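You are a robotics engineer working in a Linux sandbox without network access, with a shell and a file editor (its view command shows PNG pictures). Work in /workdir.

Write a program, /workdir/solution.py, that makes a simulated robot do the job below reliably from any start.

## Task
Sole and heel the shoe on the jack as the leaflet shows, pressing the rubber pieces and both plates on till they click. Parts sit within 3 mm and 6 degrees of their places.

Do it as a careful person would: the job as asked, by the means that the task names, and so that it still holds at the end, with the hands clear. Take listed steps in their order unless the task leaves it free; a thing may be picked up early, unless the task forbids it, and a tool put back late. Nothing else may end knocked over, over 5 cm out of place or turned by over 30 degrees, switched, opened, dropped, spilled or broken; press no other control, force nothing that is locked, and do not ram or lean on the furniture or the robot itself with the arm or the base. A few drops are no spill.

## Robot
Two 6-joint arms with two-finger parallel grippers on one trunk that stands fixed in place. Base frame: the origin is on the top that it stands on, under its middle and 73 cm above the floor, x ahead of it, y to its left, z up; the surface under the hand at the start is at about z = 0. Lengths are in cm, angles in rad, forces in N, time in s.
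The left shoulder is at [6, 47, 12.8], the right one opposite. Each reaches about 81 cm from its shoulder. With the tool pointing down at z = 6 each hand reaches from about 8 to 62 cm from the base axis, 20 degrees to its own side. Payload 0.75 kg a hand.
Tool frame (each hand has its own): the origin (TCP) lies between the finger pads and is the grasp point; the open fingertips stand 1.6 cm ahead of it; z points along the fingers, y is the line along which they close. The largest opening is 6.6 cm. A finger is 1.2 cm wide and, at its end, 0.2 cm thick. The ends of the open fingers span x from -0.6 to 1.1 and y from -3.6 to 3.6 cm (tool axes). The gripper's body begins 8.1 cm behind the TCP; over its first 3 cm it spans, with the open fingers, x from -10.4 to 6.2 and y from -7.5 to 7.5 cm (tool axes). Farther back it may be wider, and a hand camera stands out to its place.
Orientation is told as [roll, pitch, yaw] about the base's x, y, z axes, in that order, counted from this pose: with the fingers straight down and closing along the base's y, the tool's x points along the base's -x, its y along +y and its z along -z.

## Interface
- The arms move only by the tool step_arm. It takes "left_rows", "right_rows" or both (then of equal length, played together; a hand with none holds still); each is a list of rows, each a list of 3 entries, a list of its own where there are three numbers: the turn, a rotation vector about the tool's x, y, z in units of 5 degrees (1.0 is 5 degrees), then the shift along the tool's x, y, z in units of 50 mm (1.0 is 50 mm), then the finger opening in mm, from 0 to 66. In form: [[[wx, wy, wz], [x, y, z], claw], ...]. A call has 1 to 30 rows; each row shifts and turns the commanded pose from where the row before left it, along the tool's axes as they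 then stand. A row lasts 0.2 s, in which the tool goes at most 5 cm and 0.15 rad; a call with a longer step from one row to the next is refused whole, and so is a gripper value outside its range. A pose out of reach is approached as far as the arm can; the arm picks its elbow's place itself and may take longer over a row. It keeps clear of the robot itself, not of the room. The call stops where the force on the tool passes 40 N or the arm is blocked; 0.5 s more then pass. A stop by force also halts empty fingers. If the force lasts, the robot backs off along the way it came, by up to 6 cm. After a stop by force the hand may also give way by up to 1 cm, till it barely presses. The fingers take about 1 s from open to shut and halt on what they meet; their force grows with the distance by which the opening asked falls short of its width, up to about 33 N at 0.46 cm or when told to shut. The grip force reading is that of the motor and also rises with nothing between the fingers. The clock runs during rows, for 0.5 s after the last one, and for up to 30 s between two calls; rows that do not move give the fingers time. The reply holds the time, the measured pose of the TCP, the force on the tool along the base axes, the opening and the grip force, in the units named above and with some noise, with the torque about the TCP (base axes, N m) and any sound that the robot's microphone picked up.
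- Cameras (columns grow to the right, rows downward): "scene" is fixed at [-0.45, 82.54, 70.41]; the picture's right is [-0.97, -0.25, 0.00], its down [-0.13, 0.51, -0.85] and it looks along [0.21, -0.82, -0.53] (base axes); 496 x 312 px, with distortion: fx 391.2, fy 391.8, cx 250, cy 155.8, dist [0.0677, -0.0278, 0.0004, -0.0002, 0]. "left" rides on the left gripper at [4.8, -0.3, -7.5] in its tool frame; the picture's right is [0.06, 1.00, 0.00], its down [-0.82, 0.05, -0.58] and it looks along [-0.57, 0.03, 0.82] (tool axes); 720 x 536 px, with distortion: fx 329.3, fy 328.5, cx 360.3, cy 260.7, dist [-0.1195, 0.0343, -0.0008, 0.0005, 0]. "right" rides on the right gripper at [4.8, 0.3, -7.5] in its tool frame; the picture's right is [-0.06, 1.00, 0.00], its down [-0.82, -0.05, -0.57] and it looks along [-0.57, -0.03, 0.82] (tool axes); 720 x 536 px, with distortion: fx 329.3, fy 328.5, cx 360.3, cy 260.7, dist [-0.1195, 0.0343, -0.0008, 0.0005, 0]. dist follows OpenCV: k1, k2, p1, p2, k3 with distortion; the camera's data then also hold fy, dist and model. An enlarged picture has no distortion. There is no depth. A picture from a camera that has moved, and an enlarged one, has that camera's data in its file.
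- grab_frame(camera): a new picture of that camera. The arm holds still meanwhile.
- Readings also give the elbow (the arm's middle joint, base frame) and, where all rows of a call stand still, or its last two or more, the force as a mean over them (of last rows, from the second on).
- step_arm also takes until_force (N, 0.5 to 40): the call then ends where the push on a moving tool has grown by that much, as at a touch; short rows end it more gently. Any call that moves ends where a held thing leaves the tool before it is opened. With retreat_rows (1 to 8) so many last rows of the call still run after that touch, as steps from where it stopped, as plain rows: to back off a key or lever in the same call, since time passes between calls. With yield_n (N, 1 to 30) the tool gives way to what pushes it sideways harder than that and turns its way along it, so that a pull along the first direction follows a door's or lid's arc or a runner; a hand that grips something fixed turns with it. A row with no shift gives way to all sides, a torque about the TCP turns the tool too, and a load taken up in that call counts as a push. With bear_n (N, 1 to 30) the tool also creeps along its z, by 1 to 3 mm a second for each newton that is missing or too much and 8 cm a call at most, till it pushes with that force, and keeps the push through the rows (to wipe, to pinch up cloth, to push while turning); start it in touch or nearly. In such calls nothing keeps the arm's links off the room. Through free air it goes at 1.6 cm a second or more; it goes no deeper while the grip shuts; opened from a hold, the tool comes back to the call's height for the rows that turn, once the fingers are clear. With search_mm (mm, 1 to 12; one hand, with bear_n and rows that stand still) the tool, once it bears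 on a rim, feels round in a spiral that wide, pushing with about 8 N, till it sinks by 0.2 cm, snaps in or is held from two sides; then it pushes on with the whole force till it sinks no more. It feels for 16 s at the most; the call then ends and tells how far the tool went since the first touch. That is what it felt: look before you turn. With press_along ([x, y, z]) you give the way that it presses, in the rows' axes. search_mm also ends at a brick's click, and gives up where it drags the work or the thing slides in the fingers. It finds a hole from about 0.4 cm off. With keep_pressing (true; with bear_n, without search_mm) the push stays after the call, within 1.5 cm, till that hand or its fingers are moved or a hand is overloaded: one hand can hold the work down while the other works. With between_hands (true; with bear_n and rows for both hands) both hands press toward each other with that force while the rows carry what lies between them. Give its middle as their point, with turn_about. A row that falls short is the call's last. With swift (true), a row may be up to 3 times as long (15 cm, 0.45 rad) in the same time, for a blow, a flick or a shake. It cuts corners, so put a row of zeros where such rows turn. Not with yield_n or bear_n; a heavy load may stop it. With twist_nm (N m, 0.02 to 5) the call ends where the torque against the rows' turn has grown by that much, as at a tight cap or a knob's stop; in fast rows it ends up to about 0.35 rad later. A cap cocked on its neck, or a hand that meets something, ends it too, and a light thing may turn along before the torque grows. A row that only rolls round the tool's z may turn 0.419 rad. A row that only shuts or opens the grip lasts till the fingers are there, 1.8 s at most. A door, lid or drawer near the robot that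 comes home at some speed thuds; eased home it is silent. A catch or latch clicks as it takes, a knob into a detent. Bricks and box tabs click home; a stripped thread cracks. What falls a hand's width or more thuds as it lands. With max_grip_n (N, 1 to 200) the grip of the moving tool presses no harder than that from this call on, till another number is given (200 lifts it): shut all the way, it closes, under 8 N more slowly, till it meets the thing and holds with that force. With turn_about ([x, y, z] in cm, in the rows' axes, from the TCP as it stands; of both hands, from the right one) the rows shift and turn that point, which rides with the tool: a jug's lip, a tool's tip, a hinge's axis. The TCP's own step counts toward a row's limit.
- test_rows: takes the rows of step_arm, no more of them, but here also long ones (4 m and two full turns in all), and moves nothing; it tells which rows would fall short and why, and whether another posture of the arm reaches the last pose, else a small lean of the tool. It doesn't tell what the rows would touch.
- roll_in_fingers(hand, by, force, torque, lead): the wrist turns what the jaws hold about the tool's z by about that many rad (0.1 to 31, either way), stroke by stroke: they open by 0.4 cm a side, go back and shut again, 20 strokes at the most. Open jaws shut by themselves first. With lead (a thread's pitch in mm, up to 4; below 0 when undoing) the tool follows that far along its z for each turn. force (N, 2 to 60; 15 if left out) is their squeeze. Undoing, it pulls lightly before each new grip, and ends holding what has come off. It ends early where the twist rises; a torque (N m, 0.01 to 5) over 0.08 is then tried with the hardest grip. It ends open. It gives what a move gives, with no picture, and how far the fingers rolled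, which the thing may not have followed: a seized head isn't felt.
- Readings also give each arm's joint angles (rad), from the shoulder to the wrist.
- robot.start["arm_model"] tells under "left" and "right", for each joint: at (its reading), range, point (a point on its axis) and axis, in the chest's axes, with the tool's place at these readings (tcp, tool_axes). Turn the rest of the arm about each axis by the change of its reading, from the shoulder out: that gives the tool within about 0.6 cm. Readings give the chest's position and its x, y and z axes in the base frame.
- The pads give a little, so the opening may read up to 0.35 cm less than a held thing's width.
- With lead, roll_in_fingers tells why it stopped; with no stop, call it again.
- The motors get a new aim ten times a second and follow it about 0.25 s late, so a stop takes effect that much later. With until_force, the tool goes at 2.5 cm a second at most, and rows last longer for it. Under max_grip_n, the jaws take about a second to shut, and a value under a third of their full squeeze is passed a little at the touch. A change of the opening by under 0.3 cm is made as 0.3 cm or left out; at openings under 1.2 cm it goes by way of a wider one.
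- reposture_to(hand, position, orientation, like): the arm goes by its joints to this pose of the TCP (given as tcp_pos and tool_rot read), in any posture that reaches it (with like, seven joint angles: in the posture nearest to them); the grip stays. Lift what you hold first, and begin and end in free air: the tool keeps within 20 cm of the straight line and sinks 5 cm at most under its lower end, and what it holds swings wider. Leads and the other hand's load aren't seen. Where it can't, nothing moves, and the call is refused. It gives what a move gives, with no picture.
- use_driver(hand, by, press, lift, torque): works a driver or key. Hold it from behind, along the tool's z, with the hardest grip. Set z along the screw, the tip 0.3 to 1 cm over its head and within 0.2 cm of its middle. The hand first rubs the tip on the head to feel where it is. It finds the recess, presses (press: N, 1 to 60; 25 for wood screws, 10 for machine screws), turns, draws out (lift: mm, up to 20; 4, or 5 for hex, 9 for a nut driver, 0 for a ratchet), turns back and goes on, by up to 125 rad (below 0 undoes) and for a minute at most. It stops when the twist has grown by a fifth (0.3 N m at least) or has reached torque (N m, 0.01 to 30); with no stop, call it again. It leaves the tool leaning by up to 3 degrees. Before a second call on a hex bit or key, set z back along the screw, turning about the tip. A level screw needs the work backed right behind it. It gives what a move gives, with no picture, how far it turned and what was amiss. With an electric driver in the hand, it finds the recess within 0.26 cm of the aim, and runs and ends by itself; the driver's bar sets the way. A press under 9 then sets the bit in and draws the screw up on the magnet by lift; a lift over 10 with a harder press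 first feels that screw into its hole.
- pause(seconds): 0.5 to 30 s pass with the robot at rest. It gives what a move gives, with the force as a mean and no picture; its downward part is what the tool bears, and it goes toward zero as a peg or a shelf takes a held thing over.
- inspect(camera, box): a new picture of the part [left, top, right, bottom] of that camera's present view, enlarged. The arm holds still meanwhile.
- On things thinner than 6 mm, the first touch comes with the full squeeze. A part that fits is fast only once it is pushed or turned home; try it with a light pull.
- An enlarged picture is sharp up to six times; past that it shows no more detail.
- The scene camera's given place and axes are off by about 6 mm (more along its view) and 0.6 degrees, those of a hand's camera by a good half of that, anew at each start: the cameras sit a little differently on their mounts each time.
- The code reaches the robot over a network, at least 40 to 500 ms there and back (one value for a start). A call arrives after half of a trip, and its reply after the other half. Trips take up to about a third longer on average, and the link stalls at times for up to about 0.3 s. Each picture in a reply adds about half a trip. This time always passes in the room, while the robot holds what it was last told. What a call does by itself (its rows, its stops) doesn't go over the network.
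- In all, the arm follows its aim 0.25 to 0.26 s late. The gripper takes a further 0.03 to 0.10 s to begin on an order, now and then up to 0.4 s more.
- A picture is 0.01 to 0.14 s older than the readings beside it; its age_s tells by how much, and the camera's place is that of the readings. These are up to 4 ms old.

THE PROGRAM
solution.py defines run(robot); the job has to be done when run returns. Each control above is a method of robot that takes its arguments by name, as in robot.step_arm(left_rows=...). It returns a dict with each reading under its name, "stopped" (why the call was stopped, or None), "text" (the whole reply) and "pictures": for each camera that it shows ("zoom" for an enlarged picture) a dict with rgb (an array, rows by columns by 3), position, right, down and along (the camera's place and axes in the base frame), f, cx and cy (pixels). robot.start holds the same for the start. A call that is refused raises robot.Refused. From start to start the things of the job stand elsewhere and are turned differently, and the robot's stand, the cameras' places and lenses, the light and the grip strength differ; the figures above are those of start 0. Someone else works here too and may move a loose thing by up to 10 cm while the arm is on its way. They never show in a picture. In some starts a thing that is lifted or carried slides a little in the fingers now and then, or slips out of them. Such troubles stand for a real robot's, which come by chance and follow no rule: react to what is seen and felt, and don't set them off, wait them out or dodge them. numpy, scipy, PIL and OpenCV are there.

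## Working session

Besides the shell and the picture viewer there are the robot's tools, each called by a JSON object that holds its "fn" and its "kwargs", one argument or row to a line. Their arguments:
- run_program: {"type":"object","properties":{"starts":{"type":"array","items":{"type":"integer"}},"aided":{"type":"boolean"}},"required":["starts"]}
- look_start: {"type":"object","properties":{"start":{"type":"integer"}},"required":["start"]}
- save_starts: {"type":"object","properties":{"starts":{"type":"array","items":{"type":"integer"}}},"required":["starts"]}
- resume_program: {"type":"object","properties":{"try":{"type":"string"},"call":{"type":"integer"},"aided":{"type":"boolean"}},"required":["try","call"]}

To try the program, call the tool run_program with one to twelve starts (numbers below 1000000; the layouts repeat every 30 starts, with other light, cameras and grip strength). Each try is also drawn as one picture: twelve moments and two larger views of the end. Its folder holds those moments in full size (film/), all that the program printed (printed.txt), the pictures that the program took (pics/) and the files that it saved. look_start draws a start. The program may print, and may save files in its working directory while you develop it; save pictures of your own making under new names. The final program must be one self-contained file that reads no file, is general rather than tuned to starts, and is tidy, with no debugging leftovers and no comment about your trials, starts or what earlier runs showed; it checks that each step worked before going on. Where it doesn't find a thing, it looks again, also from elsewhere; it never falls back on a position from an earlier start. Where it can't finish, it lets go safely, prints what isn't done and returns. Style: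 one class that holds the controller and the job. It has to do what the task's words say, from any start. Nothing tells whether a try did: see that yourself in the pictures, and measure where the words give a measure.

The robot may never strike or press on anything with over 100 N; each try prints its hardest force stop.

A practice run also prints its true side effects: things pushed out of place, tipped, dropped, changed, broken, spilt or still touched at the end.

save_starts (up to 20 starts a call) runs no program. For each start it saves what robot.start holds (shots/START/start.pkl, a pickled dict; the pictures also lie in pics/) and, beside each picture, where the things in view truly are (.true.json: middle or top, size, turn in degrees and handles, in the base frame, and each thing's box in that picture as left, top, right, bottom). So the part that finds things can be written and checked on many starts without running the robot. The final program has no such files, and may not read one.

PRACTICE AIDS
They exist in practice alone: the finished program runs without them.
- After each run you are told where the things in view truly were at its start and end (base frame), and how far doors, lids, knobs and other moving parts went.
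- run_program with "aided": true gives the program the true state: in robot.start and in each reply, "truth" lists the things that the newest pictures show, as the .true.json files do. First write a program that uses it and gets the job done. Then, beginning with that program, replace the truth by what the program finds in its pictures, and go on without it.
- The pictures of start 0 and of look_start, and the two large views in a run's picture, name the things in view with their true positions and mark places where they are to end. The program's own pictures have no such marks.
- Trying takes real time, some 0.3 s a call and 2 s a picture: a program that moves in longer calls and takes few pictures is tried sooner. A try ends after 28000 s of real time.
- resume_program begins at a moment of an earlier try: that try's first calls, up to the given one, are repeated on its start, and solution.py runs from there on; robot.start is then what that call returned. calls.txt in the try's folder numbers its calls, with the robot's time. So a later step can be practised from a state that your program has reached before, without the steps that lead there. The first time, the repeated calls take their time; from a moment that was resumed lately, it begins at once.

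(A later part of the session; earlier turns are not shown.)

View /workdir/v/a.png

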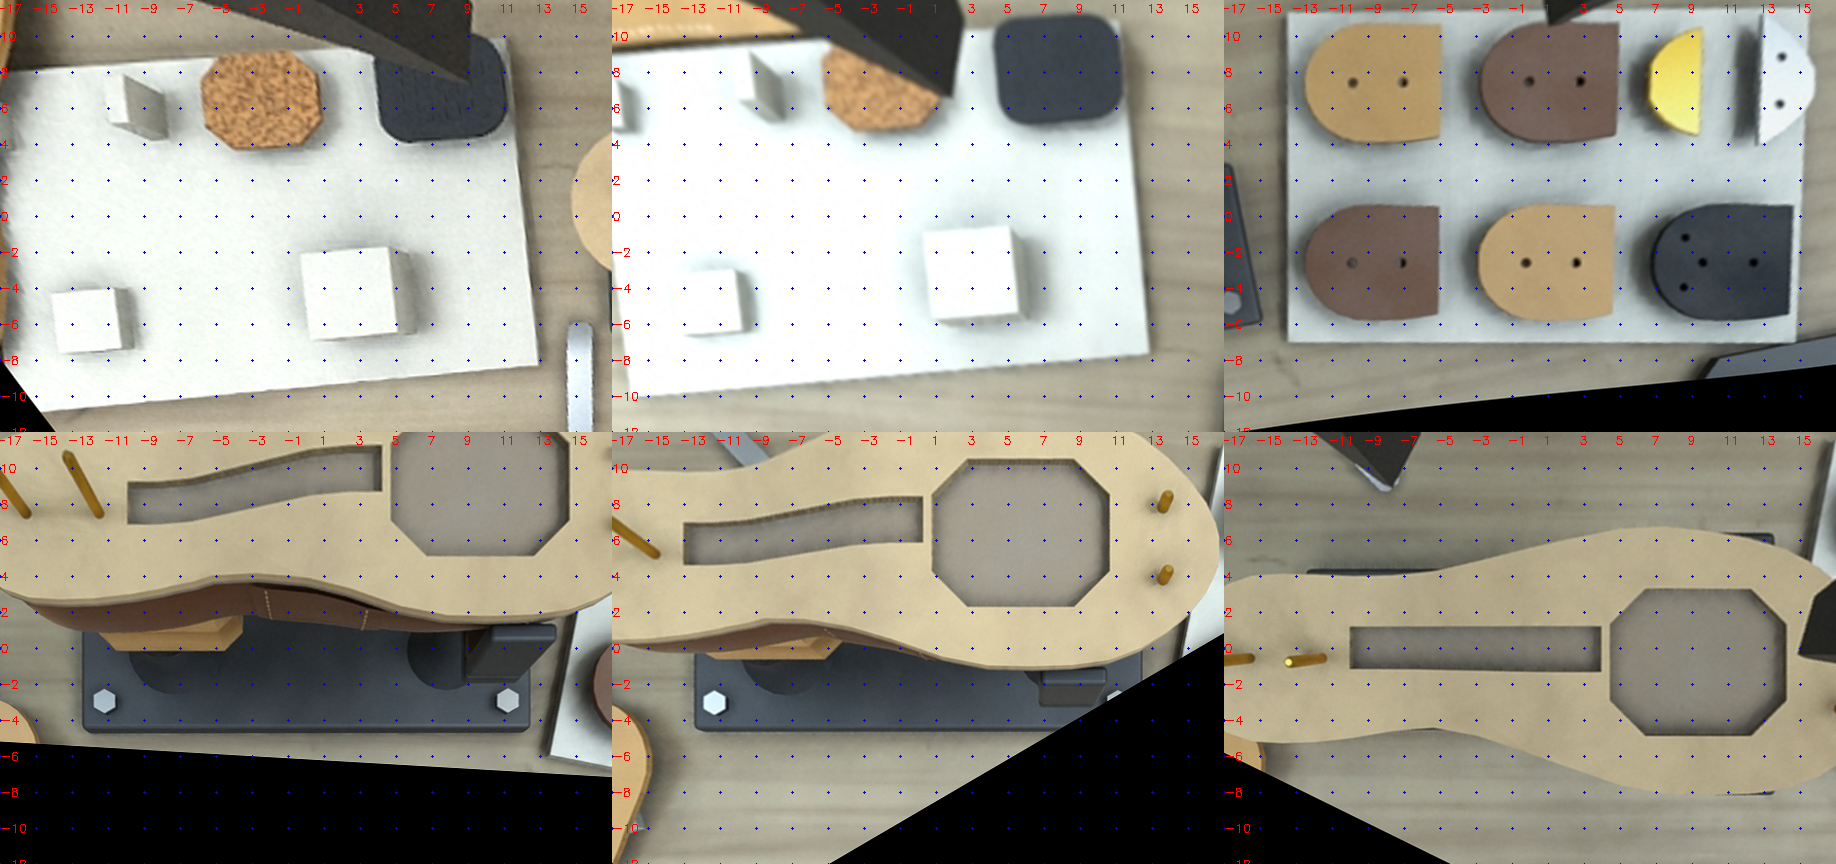

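```bash
cd /workdir && cat > src/a_base.py <<'E'
"""Sole and heel the shoe on the jack, in the order of the leaflet.

Every thing is found by fitting its known outline to the edges in the hand cameras' pictures.
The shoe also serves as the target on which both arms calibrate their own joints. Lengths are
in cm, angles in rad, and poses are 4 x 4 matrices. A twist is a small motion: a turn about
a pivot, then a shift, both along the base axes.
"""
import itertools
from types import SimpleNamespace as Record

import cv2
import numpy as np
from numpy.linalg import inv, norm
from scipy.ndimage import gaussian_filter1d
from scipy.optimize import lsq_linear
from scipy.spatial.transform import Rotation

# ---------------------------------------------------------------------------- rigid motions


def shift(x=0.0, y=0.0, z=0.0):
    pose = np.eye(4)
    pose[:3, 3] = x, y, z
    return pose


def turn(x=0.0, y=0.0, z=0.0):
    pose = np.eye(4)
    pose[:3, :3] = cv2.Rodrigues(np.array([x, y, z], float))[0]
    return pose


def turn_of(pose):
    return Rotation.from_matrix(pose[:3, :3]).as_rotvec()


def carry(pose, points):
    return np.asarray(points, float) @ pose[:3, :3].T + pose[:3, 3]


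def twisted(pose, twist, pivot):
    return shift(*(pivot + twist[3:])) @ turn(*twist[:3]) @ shift(*-pivot) @ pose


def twist_between(start, end, pivot):
    motion = end @ inv(start)
    return np.r_[turn_of(motion), carry(motion, pivot) - pivot]


def unit(vectors):
    return vectors / (norm(vectors, axis=-1, keepdims=True) + 1e-12)


# ---------------------------------------------------------------------------- the arms
# The "tool" frame has the TCP's axes and lies midway between the ends of the fingers.

DOWN = np.diag([-1.0, 1.0, -1.0, 1.0])
TIPS = shift(0.23, 0.0, 1.6)
ELBOW_OFFSET, UPPER_ARM, FOREARM, HAND = 5.955, 30.0, 30.0, 19.97
LOWEST = np.array([-1.9, -1.5, 0.5, -2.9, 0.2, -2.95])
HIGHEST = np.array([1.9, 1.15, 2.85, 2.9, 2.1, 2.95])
OPEN = 6.6


def shoulder(side):
    return np.array([6.0, -47.0 * side, 12.8])


def links(side, q):
    """Frames of the upper arm, the forearm and the TCP; side is +1 right, -1 left."""
    upper = shift(*shoulder(side)) @ turn(z=side * q[0]) @ turn(y=q[1])
    fore = upper @ shift(ELBOW_OFFSET, 0, UPPER_ARM) @ turn(y=q[2])
    wrist = fore @ shift(z=FOREARM) @ turn(z=side * q[3]) @ turn(y=q[4]) @ turn(z=side * q[5])
    return upper, fore, wrist @ shift(z=HAND)


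def forward(side, q):
    return links(side, q)[2]


def inverse(side, tcp):
    """Joint angles for a TCP pose, elbow up; the arm is stretched if the pose is too far."""
    wrist = tcp[:3, 3] - HAND * tcp[:3, 2] - shoulder(side)
    upper = np.hypot(ELBOW_OFFSET, UPPER_ARM)
    crook = np.arctan2(ELBOW_OFFSET, UPPER_ARM)
    bend = np.arccos(np.clip((wrist @ wrist - upper**2 - FOREARM**2) / (2 * upper * FOREARM), -1, 1))
    waist = np.arctan2(wrist[1], wrist[0])
    lean = np.arctan2(norm(wrist[:2]), wrist[2]) - crook
    lean -= np.arctan2(FOREARM * np.sin(bend), upper + FOREARM * np.cos(bend))
    rest = (turn(z=waist) @ turn(y=lean + bend + crook)).T @ tcp
    return np.array([side * waist, lean, bend + crook, side * np.arctan2(rest[1, 2], rest[0, 2]),
                     np.arccos(np.clip(rest[2, 2], -1, 1)), side * np.arctan2(rest[2, 1], -rest[2, 0])])


def in_range(q, margin=0.0):
    return bool(np.all(q > LOWEST + margin) and np.all(q < HIGHEST - margin))


def lead(side, q, sense):
    """How far each joint's command must run ahead to overcome weight and friction."""
    reach = norm(forward(side, q)[:2, 3] - shoulder(side)[:2])
    rising = np.array([0.0025, -0.003, 0.0, 0.002, 0.0045, 0.003])
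    falling = np.array([0.0025, 0.007 + 0.00066 * reach, 0.011, 0.002, 0.0045, 0.003])
    return np.where(sense > 0, rising, -falling)


def tcp_of(reply, name):
    pose = shift(*reply[name + "_tcp_pos"])
    pose[:3, :3] = Rotation.from_euler("xyz", reply[name + "_tool_rot"]).as_matrix()
    return pose @ DOWN


def camera_of(picture):
    pose = shift(*picture["position"])
    axes = np.c_[picture["right"], picture["down"], picture["along"]]
    pose[:3, :3] = Rotation.from_matrix(axes).as_matrix()
    return pose


def both_fingers(points, opening):
    """Points given for one finger, with y counted outward from its pad, on both fingers."""
    points = np.asarray(points, float) + [0, opening / 2, 0]
    return np.vstack([points, points * [1, -1, 1]])


FINGER_EDGES = [((0.5, 0, 0), (-0.5, 0, 0), 8), ((-0.5, 0, 0), (-2.156, 0.46, -4.6), 30),
                ((0.5, 0.165, 0), (1.013, 1.325, -2.6), 30)]
FINGER_HULL = [(0.5, 0, 0), (-0.5, 0, 0), (0.5, 0.17, 0), (-2.8, 0.5, -6), (1.02, 1.35, -2.6),
               (1.7, 2.2, -4.5), (2.8, 2.2, -6.5), (2.6, 0.5, -6.5), (-2.2, 0.2, -8), (2.0, 2.2, -8)]
FINGER_POINTS = [(x * (0.5 + 0.35 * d), y * (0.2 + 0.42 * d) + 0.08 * d * (1 - y), -d)
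                 for d in (0, 0.8, 1.8, 3.2, 5) for x in (-1, 1) for y in (0, 1)]
BODY_BALLS = np.array([(0, y, -10.8, 2.4) for y in (-5.7, -2, 2, 5.7)]
                      + [(-9.4, y, -13.4, 2.3) for y in (-0.8, 0.8)]
                      + [(-5.5, 0, -14.5, 1.8), (5, 0, -9.8, 1.3), (0, 0, -15, 3.2), (0, 0, -21, 3.6)])
ARM_BALLS = [np.array([(0, 0, z) for z in (12, 18, 24, 30)]),
             np.array([(0, 0, z) for z in (0, 6, 12, 18, 24)])]
ARM_RADIUS = 3.6


def block(pose, low, high):
    """An obstacle: the box between two corners that are given in the frame of pose."""
    low, high = np.array(low, float), np.array(high, float)
    return inv(pose @ shift(*(low + high) / 2)), (high - low) / 2


def gaps(blocks, points):
    """Distance of each point from the nearest block, negative inside."""
    frames = np.array([frame for frame, _ in blocks])
    halves = np.array([half for _, half in blocks])
    local = points @ frames[:, :3, :3].transpose(0, 2, 1) + frames[:, None, :3, 3]
    beyond = np.abs(local) - halves[:, None]
    return (norm(np.maximum(beyond, 0), axis=2) + np.minimum(beyond.max(axis=2), 0)).min(axis=0)

E
cat > src/b_shapes.py <<'E'

# ---------------------------------------------------------------------------- the shoe and its parts
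# Shoe frame: origin under the middle of the shoe at the height of the heel seat, x to the toe.

SEAT_HEIGHT = 13.35
STATIONS = -12.5 * np.cos(np.arange(25) * np.pi / 24)
INNER_SIDE = [-0.4, -0.92, -1.6, -2.21, -2.71, -3.03, -3.095, -3.055, -2.905, -2.65, -2.46, -2.66, -3.085,
              -3.62, -4.18, -4.48, -4.51, -4.465, -4.3, -3.89, -3.33, -2.7, -2.05, -1.41, -0.97]
OUTER_SIDE = [0.41, 0.915, 1.595, 2.205, 2.695, 3.01, 3.075, 3.04, 2.99, 3.01, 3.115, 3.42, 3.755,
              4.1, 4.42, 4.51, 4.33, 4.1, 3.735, 3.14, 2.42, 1.66, 0.93, 0.24, -0.21]
HEEL_PINS = [(-9.997, -0.004), (-7.367, -0.004)]
TOE_PINS = [(10.618, 0.754), (10.618, -1.631)]
PAD_HOLES = [(3.54, -0.04), (7.73, -0.04)]
BRASS_HOLES = [(-10.946, 1.295), (-10.946, -1.303)]
PIN_RADIUS, HEEL_PIN_TOP, TOE_PIN_TOP = 0.19, 2.95, 2.65


def rise(x):
    """Height of the bare shoe over its heel seat."""
    return np.interp(x, [-5.24, -3.975, 0.25, 1.52], [0.0, 0.185, 1.62, 1.805])


def sole_outline(end=12.5):
    x = np.r_[STATIONS[STATIONS < end], end]
    return np.vstack([np.c_[x, np.interp(x, STATIONS, INNER_SIDE)],
                      np.c_[x, np.interp(x, STATIONS, OUTER_SIDE)][::-1]])


def rounded(middle, half_length, half_width, corner, steps=1):
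    """A rectangle whose corners are cut off in so many steps along a circle."""
    points = []
    for quarter, sign in enumerate(((1, 1), (-1, 1), (-1, -1), (1, -1))):
        angle = (quarter + np.linspace(0, 1, steps + 1)) * np.pi / 2
        centre = np.multiply(sign, (half_length - corner, half_width - corner))
        points.append(centre + corner * np.c_[np.cos(angle), np.sin(angle)])
    return np.vstack(points) + middle


def holes(places, radius=0.25):
    return [rounded(place, radius, radius, radius, 3) for place in places]


def sample(polygon, height, spacing):
    """Points along a polygon that lies on a surface, and the directions of its sides there."""
    points, along = [], []
    for start, end in zip(polygon, np.roll(polygon, -1, axis=0)):
        length = norm(end - start)
        count = int(np.ceil(length / spacing - 1e-6))
        points += [start + (end - start) * (k + 0.5) / count for k in range(count)]
        along += [unit(end - start)] * count
    points, along = np.array(points), np.array(along)
    slope = (height(points[:, 0] + 0.01 * along[:, 0]) - height(points[:, 0])) / 0.01
    return np.c_[points, height(points[:, 0])], unit(np.c_[along, slope])


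def slab(name, outline, thick, level=0.0, bent=False, marks=(), spacing=0.2, **more):
    """A flat part, drawn counterclockwise in the shoe frame where it belongs.

    Its own frame lies in the middle of its underside; marks are holes or hollows in its faces.
    """
    outline = np.array(outline, float)
    middle = (outline.min(axis=0) + outline.max(axis=0)) / 2
    base = rise(middle[0]) if bent else 0.0

    def height(x):
        return rise(x + middle[0]) - base if bent else np.zeros_like(x)

    outline = outline - middle
    rim, along = sample(outline, height, spacing)
    out = unit(np.c_[along[:, 1], -along[:, 0], np.zeros(len(rim))])
    slope = (height(rim[:, 0] + 0.01) - height(rim[:, 0])) / 0.01
    sector = np.round(np.arctan2(out[:, 1], out[:, 0]) / (np.pi / 2)).astype(int) % 4
    lines = [sample(np.array(mark) - middle, height, spacing) for mark in marks]
    inner = np.vstack([rim[:: len(rim) // 12, :2] * [k, k - 0.15] for k in (0.4, 0.75)])
    return Record(name=name, outline=outline, thick=thick, height=height, rim=rim, along=along, out=out,
                  up=unit(np.c_[-slope, 0 * slope, 1 + 0 * slope]),
                  weight=len(rim) / 4 / np.bincount(sector)[sector],
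                  marks=np.vstack([np.zeros((0, 3))] + [points for points, _ in lines]),
                  marks_along=np.vstack([np.zeros((0, 3))] + [way for _, way in lines]),
                  inner=np.c_[inner, height(inner[:, 0]) + thick], size=norm(rim, axis=1).max(),
                  seat=shift(*middle, level + base), **{"pins": [], "colour": None, **more})


SHOE = slab("shoe", sole_outline(), 0.0, bent=True, spacing=0.3,
            marks=[rounded((5.88, -0.062), 2.965, 2.467, 1.193), rounded((-1.863, 0.38), 4.49, 0.77, 0.0)])
SHOE.pins = [carry(inv(SHOE.seat), [(x, y, rise(x)), (x, y, top)])
             for places, top in ((HEEL_PINS, HEEL_PIN_TOP), (TOE_PINS, TOE_PIN_TOP)) for x, y in places]
SHANK = slab("steel shank", rounded((-1.863, 0.38), 4.4, 0.7, 0.29), 0.3, -0.3, bent=True, spacing=0.12)
CORK = slab("cork filler", rounded((5.88, -0.062), 2.89, 2.39, 1.17), 0.4, 1.405)
OUTSOLE = slab("outsole", sole_outline(), 0.5, 0.0, bent=True, spacing=0.3,
               marks=holes(HEEL_PINS + TOE_PINS + PAD_HOLES))
LIFTS = [slab(f"{kind} lift", sole_outline(-5.38), 0.5, 0.5 * (k + 1), marks=holes(HEEL_PINS))
         for k, kind in enumerate(("brown", "tan", "brown", "tan"))]
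RUBBER = slab("rubber heel piece", sole_outline(-5.38), 0.6, 2.5, marks=holes(HEEL_PINS + BRASS_HOLES))
BRASS = slab("brass heel plate", [(-12.3, 0.87), (-12.3, -0.87), (-11.95, -1.45), (-11.45, -1.95), (-10.9, -2.32),
                                  (-10.25, -2.6), (-9.65, -2.735), (-9.65, 2.735), (-10.25, 2.6), (-10.9, 2.32),
                                  (-11.45, 1.95), (-11.95, 1.45)], 0.4, 3.1, spacing=0.15)
PAD = slab("rubber grip pad", rounded((5.635, -0.04), 3.29, 2.68, 1.4, 4), 0.4, 2.305)
TOE = slab("steel toe plate", [(9.63, -3.69), (10.45, -3.22), (11.1, -2.75), (11.95, -1.85), (12.33, -1.22),
                               (12.33, 0.0), (11.95, 0.72), (11.1, 1.8), (10.45, 2.41), (9.63, 3.0)], 0.4, 2.305,
           marks=holes(TOE_PINS), spacing=0.15)

E
cat > src/c_vision.py <<'E'

# ---------------------------------------------------------------------------- seeing


def project(view, points):
    local = carry(inv(view.pose), points)
    return view.centre + view.f * local[:, :2] / np.maximum(local[:, 2:], 0.5)


def pixels_at(image, places):
    places = np.clip(places, -1e4, 1e4).astype(np.float32).reshape(len(places), -1, 2)
    return cv2.remap(image, places, None, cv2.INTER_LINEAR, borderMode=cv2.BORDER_REPLICATE)


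def in_sight(view, points):
    return pixels_at(view.hidden, project(view, points))[:, 0] == 0


def hide(view, polygon, margin):
    """Mark what lies behind a polygon of pixels, so that no edge is taken from there."""
    polygon = np.clip(polygon, -1e4, 1e4).astype(np.int32)
    cv2.fillPoly(view.hidden, [polygon], 255)
    cv2.polylines(view.hidden, [polygon], True, 255, 2 * int(margin))


def hide_part(view, part, pose):
    for z in (0.0, part.thick):
        hide(view, project(view, carry(pose, part.rim + [0, 0, z])), 5)


def edges(part, eye, f):
    """The edges that a camera at eye (part frame) can tell apart: points, directions, weights."""
    sight = eye - part.rim
    distance = norm(sight, axis=1)
    side = (sight * part.out).sum(axis=1) / distance
    over = (sight * part.up).sum(axis=1) > part.thick / 2
    near = part.rim + np.outer(over, [0, 0, part.thick])
    far = part.rim + np.outer(~over, [0, 0, part.thick])
    apart = side * part.thick * f / distance
    crease, behind = (apart < 0.7) | (apart > 4), apart >= 0.7
    face = [0, 0, part.thick * (over.mean() > 0.5)]
    points = [near[crease], far[behind], part.marks + face]
    along = [part.along[crease], part.along[behind], part.marks_along]
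    weight = [(part.weight * np.where(behind, 0.3, 1.0))[crease], part.weight[behind], np.ones(len(part.marks))]
    for foot, top in part.pins:
        ball = top - [0, 0, PIN_RADIUS]
        ray = unit(ball - eye)
        across = unit(np.cross(ray, top - foot))
        beyond = np.cross(across, ray)
        angle = np.linspace(0, np.pi, 9)[:, None]
        points.append(ball + PIN_RADIUS * (np.cos(angle) * across + np.sin(angle) * beyond))
        along.append(np.cos(angle) * beyond - np.sin(angle) * across)
        heights = np.arange(0.1, (ball - foot)[2] - 0.1, 0.15)
        for sign in (-1, 1):
            points.append(ball + sign * PIN_RADIUS * across - np.outer(heights, [0, 0, 1]))
            along.append(np.tile([0, 0, 1.0], (len(heights), 1)))
        weight.append(np.ones(9 + 2 * len(heights)))
    return np.vstack(points), np.vstack(along), np.concatenate(weight)


def nearest_edges(view, points, along, reach):
    """For each model point, the image edge across it: normal, distance in pixels, strength."""
    place = project(view, points)
    way = unit(project(view, points + 0.01 * along) - place)
    normal = np.c_[way[:, 1], -way[:, 0]]
    steps = np.arange(-reach - 2, reach + 2.01, 0.5)
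    lines = place[:, None] + steps[:, None] * normal[:, None]
    strips = [pixels_at(view.image, lines + k * way[:, None]) for k in (-1.5, 0.0, 1.5)]
    slope = 2 * norm(gaussian_filter1d(sum(strips) / 3, 1.2, axis=1, order=1), axis=2)
    drift = norm(gaussian_filter1d(strips[2] - strips[0], 1.2, axis=1), axis=2) / 3
    peak = (slope > np.roll(slope, 1, axis=1)) & (slope >= np.roll(slope, -1, axis=1))
    peak &= (slope > view.faint) & (slope > 1.5 * drift) & (np.abs(steps) <= reach)
    peak &= pixels_at(view.hidden, lines) == 0
    merit = peak * np.sqrt(slope) * np.exp(-0.5 * (steps / (0.6 * reach)) ** 2)
    best, each = merit.argmax(axis=1).clip(1, len(steps) - 2), np.arange(len(points))
    before, at, after = (slope[each, best + k] for k in (-1, 0, 1))
    distance = steps[best] + 0.25 * (before - after) / np.minimum(before - 2 * at + after, -1e-6)
    found = merit.max(axis=1) > 0
    return normal, np.where(found, distance, 0.0), np.where(found, at, 0.0)


def fit(view, part, guess, spread, reach):
    """Pull a part's edges onto those of the picture.

    spread is how far off the guess may be (a twist), reach how far away in cm edges are sought.
    The result tells the pose, how well the picture fixes it, the share of the edges in sight
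    and the share of those that the picture bears out.
    """
    pose, prior = guess, np.diag(1 / np.square(spread))
    scale = view.f / max(norm(guess[:3, 3] - view.pose[:3, 3]), 5.0)
    finest = max(2.0, 0.04 * scale)
    widest = np.clip(reach * scale, finest, 30.0)
    for width in np.r_[widest, np.geomspace(widest, finest, 7), finest]:
        points, along, weight = part.edges(carry(inv(pose), view.pose[:3, 3]), view.f)
        points, along = carry(pose, points), along @ pose[:3, :3].T
        visible = in_sight(view, points)
        normal, distance, strength = nearest_edges(view, points, along, width)
        local = carry(inv(view.pose), points)
        depth = np.maximum(local[:, 2:], 0.5)
        pull = np.c_[normal, -(normal * local[:, :2] / depth).sum(axis=1)] * view.f / depth @ view.pose[:3, :3].T
        rows = np.c_[np.cross(points - pose[:3, 3], pull), pull]
        trust = visible * weight * np.minimum(strength / (3 * view.faint), 1) / (1 + (distance / (0.3 * width)) ** 2)
        trust /= (0.5 * width) ** 2
        information = rows.T @ (rows * trust[:, None])
        drawn = twist_between(pose, guess, pose[:3, 3])
        step = np.linalg.solve(information + prior, rows.T @ (trust * distance) + prior @ drawn)
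        pose = twisted(pose, step, pose[:3, 3])
    borne = (strength > 0) * np.exp(-np.square(distance / (0.5 * finest)))
    seen = (weight * visible).sum()
    return Record(pose=pose, information=information, seen=seen / weight.sum(),
                  support=(weight * visible * borne).sum() / max(seen, 1.0))


def direction_maps(image, blur, faint):
    """Twelve maps of how strongly the picture has an edge whose normal points each way."""
    gx, gy = (cv2.Sobel(image, -1, *order) / 8 for order in ((1, 0), (0, 1)))
    cos2, sin2 = (gx * gx - gy * gy).sum(axis=2), 2 * (gx * gy).sum(axis=2)
    power = np.hypot(cos2, sin2) + 1e-9
    gain = np.minimum(np.sqrt(power) / faint, 1) / power
    cos2, sin2 = (cv2.GaussianBlur(channel * gain, (0, 0), blur) for channel in (cos2, sin2))
    return [cos2 * float(np.cos(2 * a)) + sin2 * float(np.sin(2 * a)) for a in np.arange(12) * np.pi / 12]


def best_shifts(maps, places, kinds, weights, size):
    """Score of a template at each of size (columns, rows) shifts; places count from the maps' corner."""
    total = np.zeros(size[::-1], np.float32)
    for (x, y), kind, weight in zip(np.round(places).astype(int), kinds, weights):
        cv2.scaleAdd(maps[kind][y:y + size[1], x:x + size[0]], float(weight), total, total)
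    return total


def sweep(view, part, plane, half, yaws, count):
    """The likeliest poses of a part that lies like plane, up to half = (x, y) from it, at these yaws."""
    scale = np.clip(25 / part.size, 2.5, 7.0)
    border = int(part.size * scale) + 3
    size = np.round(2 * np.array(half) * scale).astype(int) + 1
    corner = -np.array(half) - border / scale
    sheet = plane @ shift(*corner, part.thick) @ np.diag([1 / scale, 1 / scale, 1, 1])
    local = (inv(view.pose) @ sheet)[:3, [0, 1, 3]]
    warp = np.array([[view.f, 0, view.centre[0]], [0, view.f, view.centre[1]], [0, 0, 1]]) @ local
    shape, flags = tuple(int(n) for n in size + 2 * border), cv2.INTER_LINEAR | cv2.WARP_INVERSE_MAP
    finer = view.f / norm(view.pose[:3, 3] - plane[:3, 3]) / scale
    image = cv2.warpPerspective(cv2.GaussianBlur(view.image, (0, 0), 0.5 * finer), warp, shape, flags=flags)
    blind = cv2.warpPerspective(view.hidden, warp, shape, flags=flags, borderValue=255) > 0
    blind |= np.add.outer(local[2, 1] * np.arange(shape[1]), local[2, 0] * np.arange(shape[0])) + local[2, 2] < 1
    blind = cv2.dilate(blind.astype(np.uint8), np.ones((3, 3))) > 0
    maps = direction_maps(image, 1.0, 2.5 * view.faint) + [likeness(view, part, image)]
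    maps = [np.where(blind, 0.2, layer).astype(np.float32) for layer in maps]

    picks = np.searchsorted(np.cumsum(part.weight), (np.arange(48) + 0.5) / 48 * part.weight.sum())
    hollow = part.marks[:: max(1, len(part.marks) // 24)] if part.thick == 0 else part.marks[:0]
    points = np.vstack([part.rim[picks], hollow])
    along = np.vstack([part.along[picks], part.marks_along[:: max(1, len(part.marks) // 24)][:len(hollow)]])
    weights = np.r_[np.full(len(points), 1 / len(points)), np.full(len(part.inner), 0.6 / len(part.inner))]
    found = []
    for yaw in yaws:
        kinds = np.round((np.arctan2(along[:, 1], along[:, 0]) + yaw) * 12 / np.pi + 6).astype(int) % 12
        places = carry(turn(z=yaw), np.vstack([points, part.inner]))[:, :2] * scale + border
        score = best_shifts(maps, places, np.r_[kinds, [12] * len(part.inner)], weights, size)
        for _ in range(count):
            _, value, _, place = cv2.minMaxLoc(score)
            found.append((value, np.array(place) / scale - half, yaw))
            cv2.circle(score, place, int(1.5 * scale), -1.0, -1)
    kept = []
    for value, place, yaw in sorted(found, key=lambda entry: -entry[0]):
        if all(norm(place - other) > 1.5 or np.cos(yaw - way) < 0.85 for other, way in kept):
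            kept.append((place, yaw))
            if len(kept) == count:
                break
    return [plane @ shift(*place) @ turn(z=yaw) for place, yaw in kept]


def likeness(view, part, colours):
    return np.ones(colours.shape[:-1], np.float32)


def finger_model(opening):
    points = np.vstack([np.linspace(start, end, count + 2)[1:-1] for start, end, count in FINGER_EDGES])
    along = np.vstack([np.tile(unit(np.subtract(end, start)), (count, 1)) for start, end, count in FINGER_EDGES])
    model = both_fingers(points, opening), both_fingers(along, 0.0), np.ones(2 * len(points))
    return Record(edges=lambda eye, f: model)


def find_fingers(view, tool, opening):
    """Where the fingers are in a picture, as a fit of the tool frame."""
    model = finger_model(opening)
    points, along, _ = model.edges(None, None)
    place = project(view, carry(tool, points))
    way = project(view, carry(tool, points + 0.01 * along)) - place
    kinds = np.round(np.arctan2(way[:, 1], way[:, 0]) * 12 / np.pi + 6).astype(int) % 12
    span = int(0.14 * view.f)
    maps = [np.pad(layer, 400) for layer in direction_maps(view.image, 2.0, 6 * view.faint)]
    score = best_shifts(maps, place + 400 - span, kinds, np.ones(len(kinds)), np.array([2 * span + 1] * 2))
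    aside = (np.array(cv2.minMaxLoc(score)[3]) - span) / view.f * 9.5
    guess = shift(*view.pose[:3, :2] @ aside) @ tool
    fits = [fit(view, model, shift(*ahead * view.pose[:3, 2]) @ guess, [0.008] * 3 + [0.4] * 3, 0.3)
            for ahead in (0.0, -0.5, 0.5)]
    return max(fits, key=lambda result: result.support)

E
python - <<'E'
import re
p='/workdir/src/c_vision.py';s=open(p).read()
s=s.replace("points, along, weight = part.edges(carry(inv(pose), view.pose[:3, 3]), view.f)","points, along, weight = edges(part, carry(inv(pose), view.pose[:3, 3]), view.f)")
s=s.replace('''directions, weights."""
    sight''','''directions, weights."""
    if part.rim is None:
        return part.marks, part.marks_along, np.ones(len(part.marks))
    sight''')
s=s.replace('''    model = both_fingers(points, opening), both_fingers(along, 0.0), np.ones(2 * len(points))
    return Record(edges=lambda eye, f: model)''','''    return Record(rim=None, marks=both_fingers(points, opening), marks_along=both_fingers(along, 0.0))''')
s=s.replace("points, along, _ = model.edges(None, None)","points, along = model.marks, model.marks_along")
open(p,'w').write(s)
E
```

```text
(no output)
```

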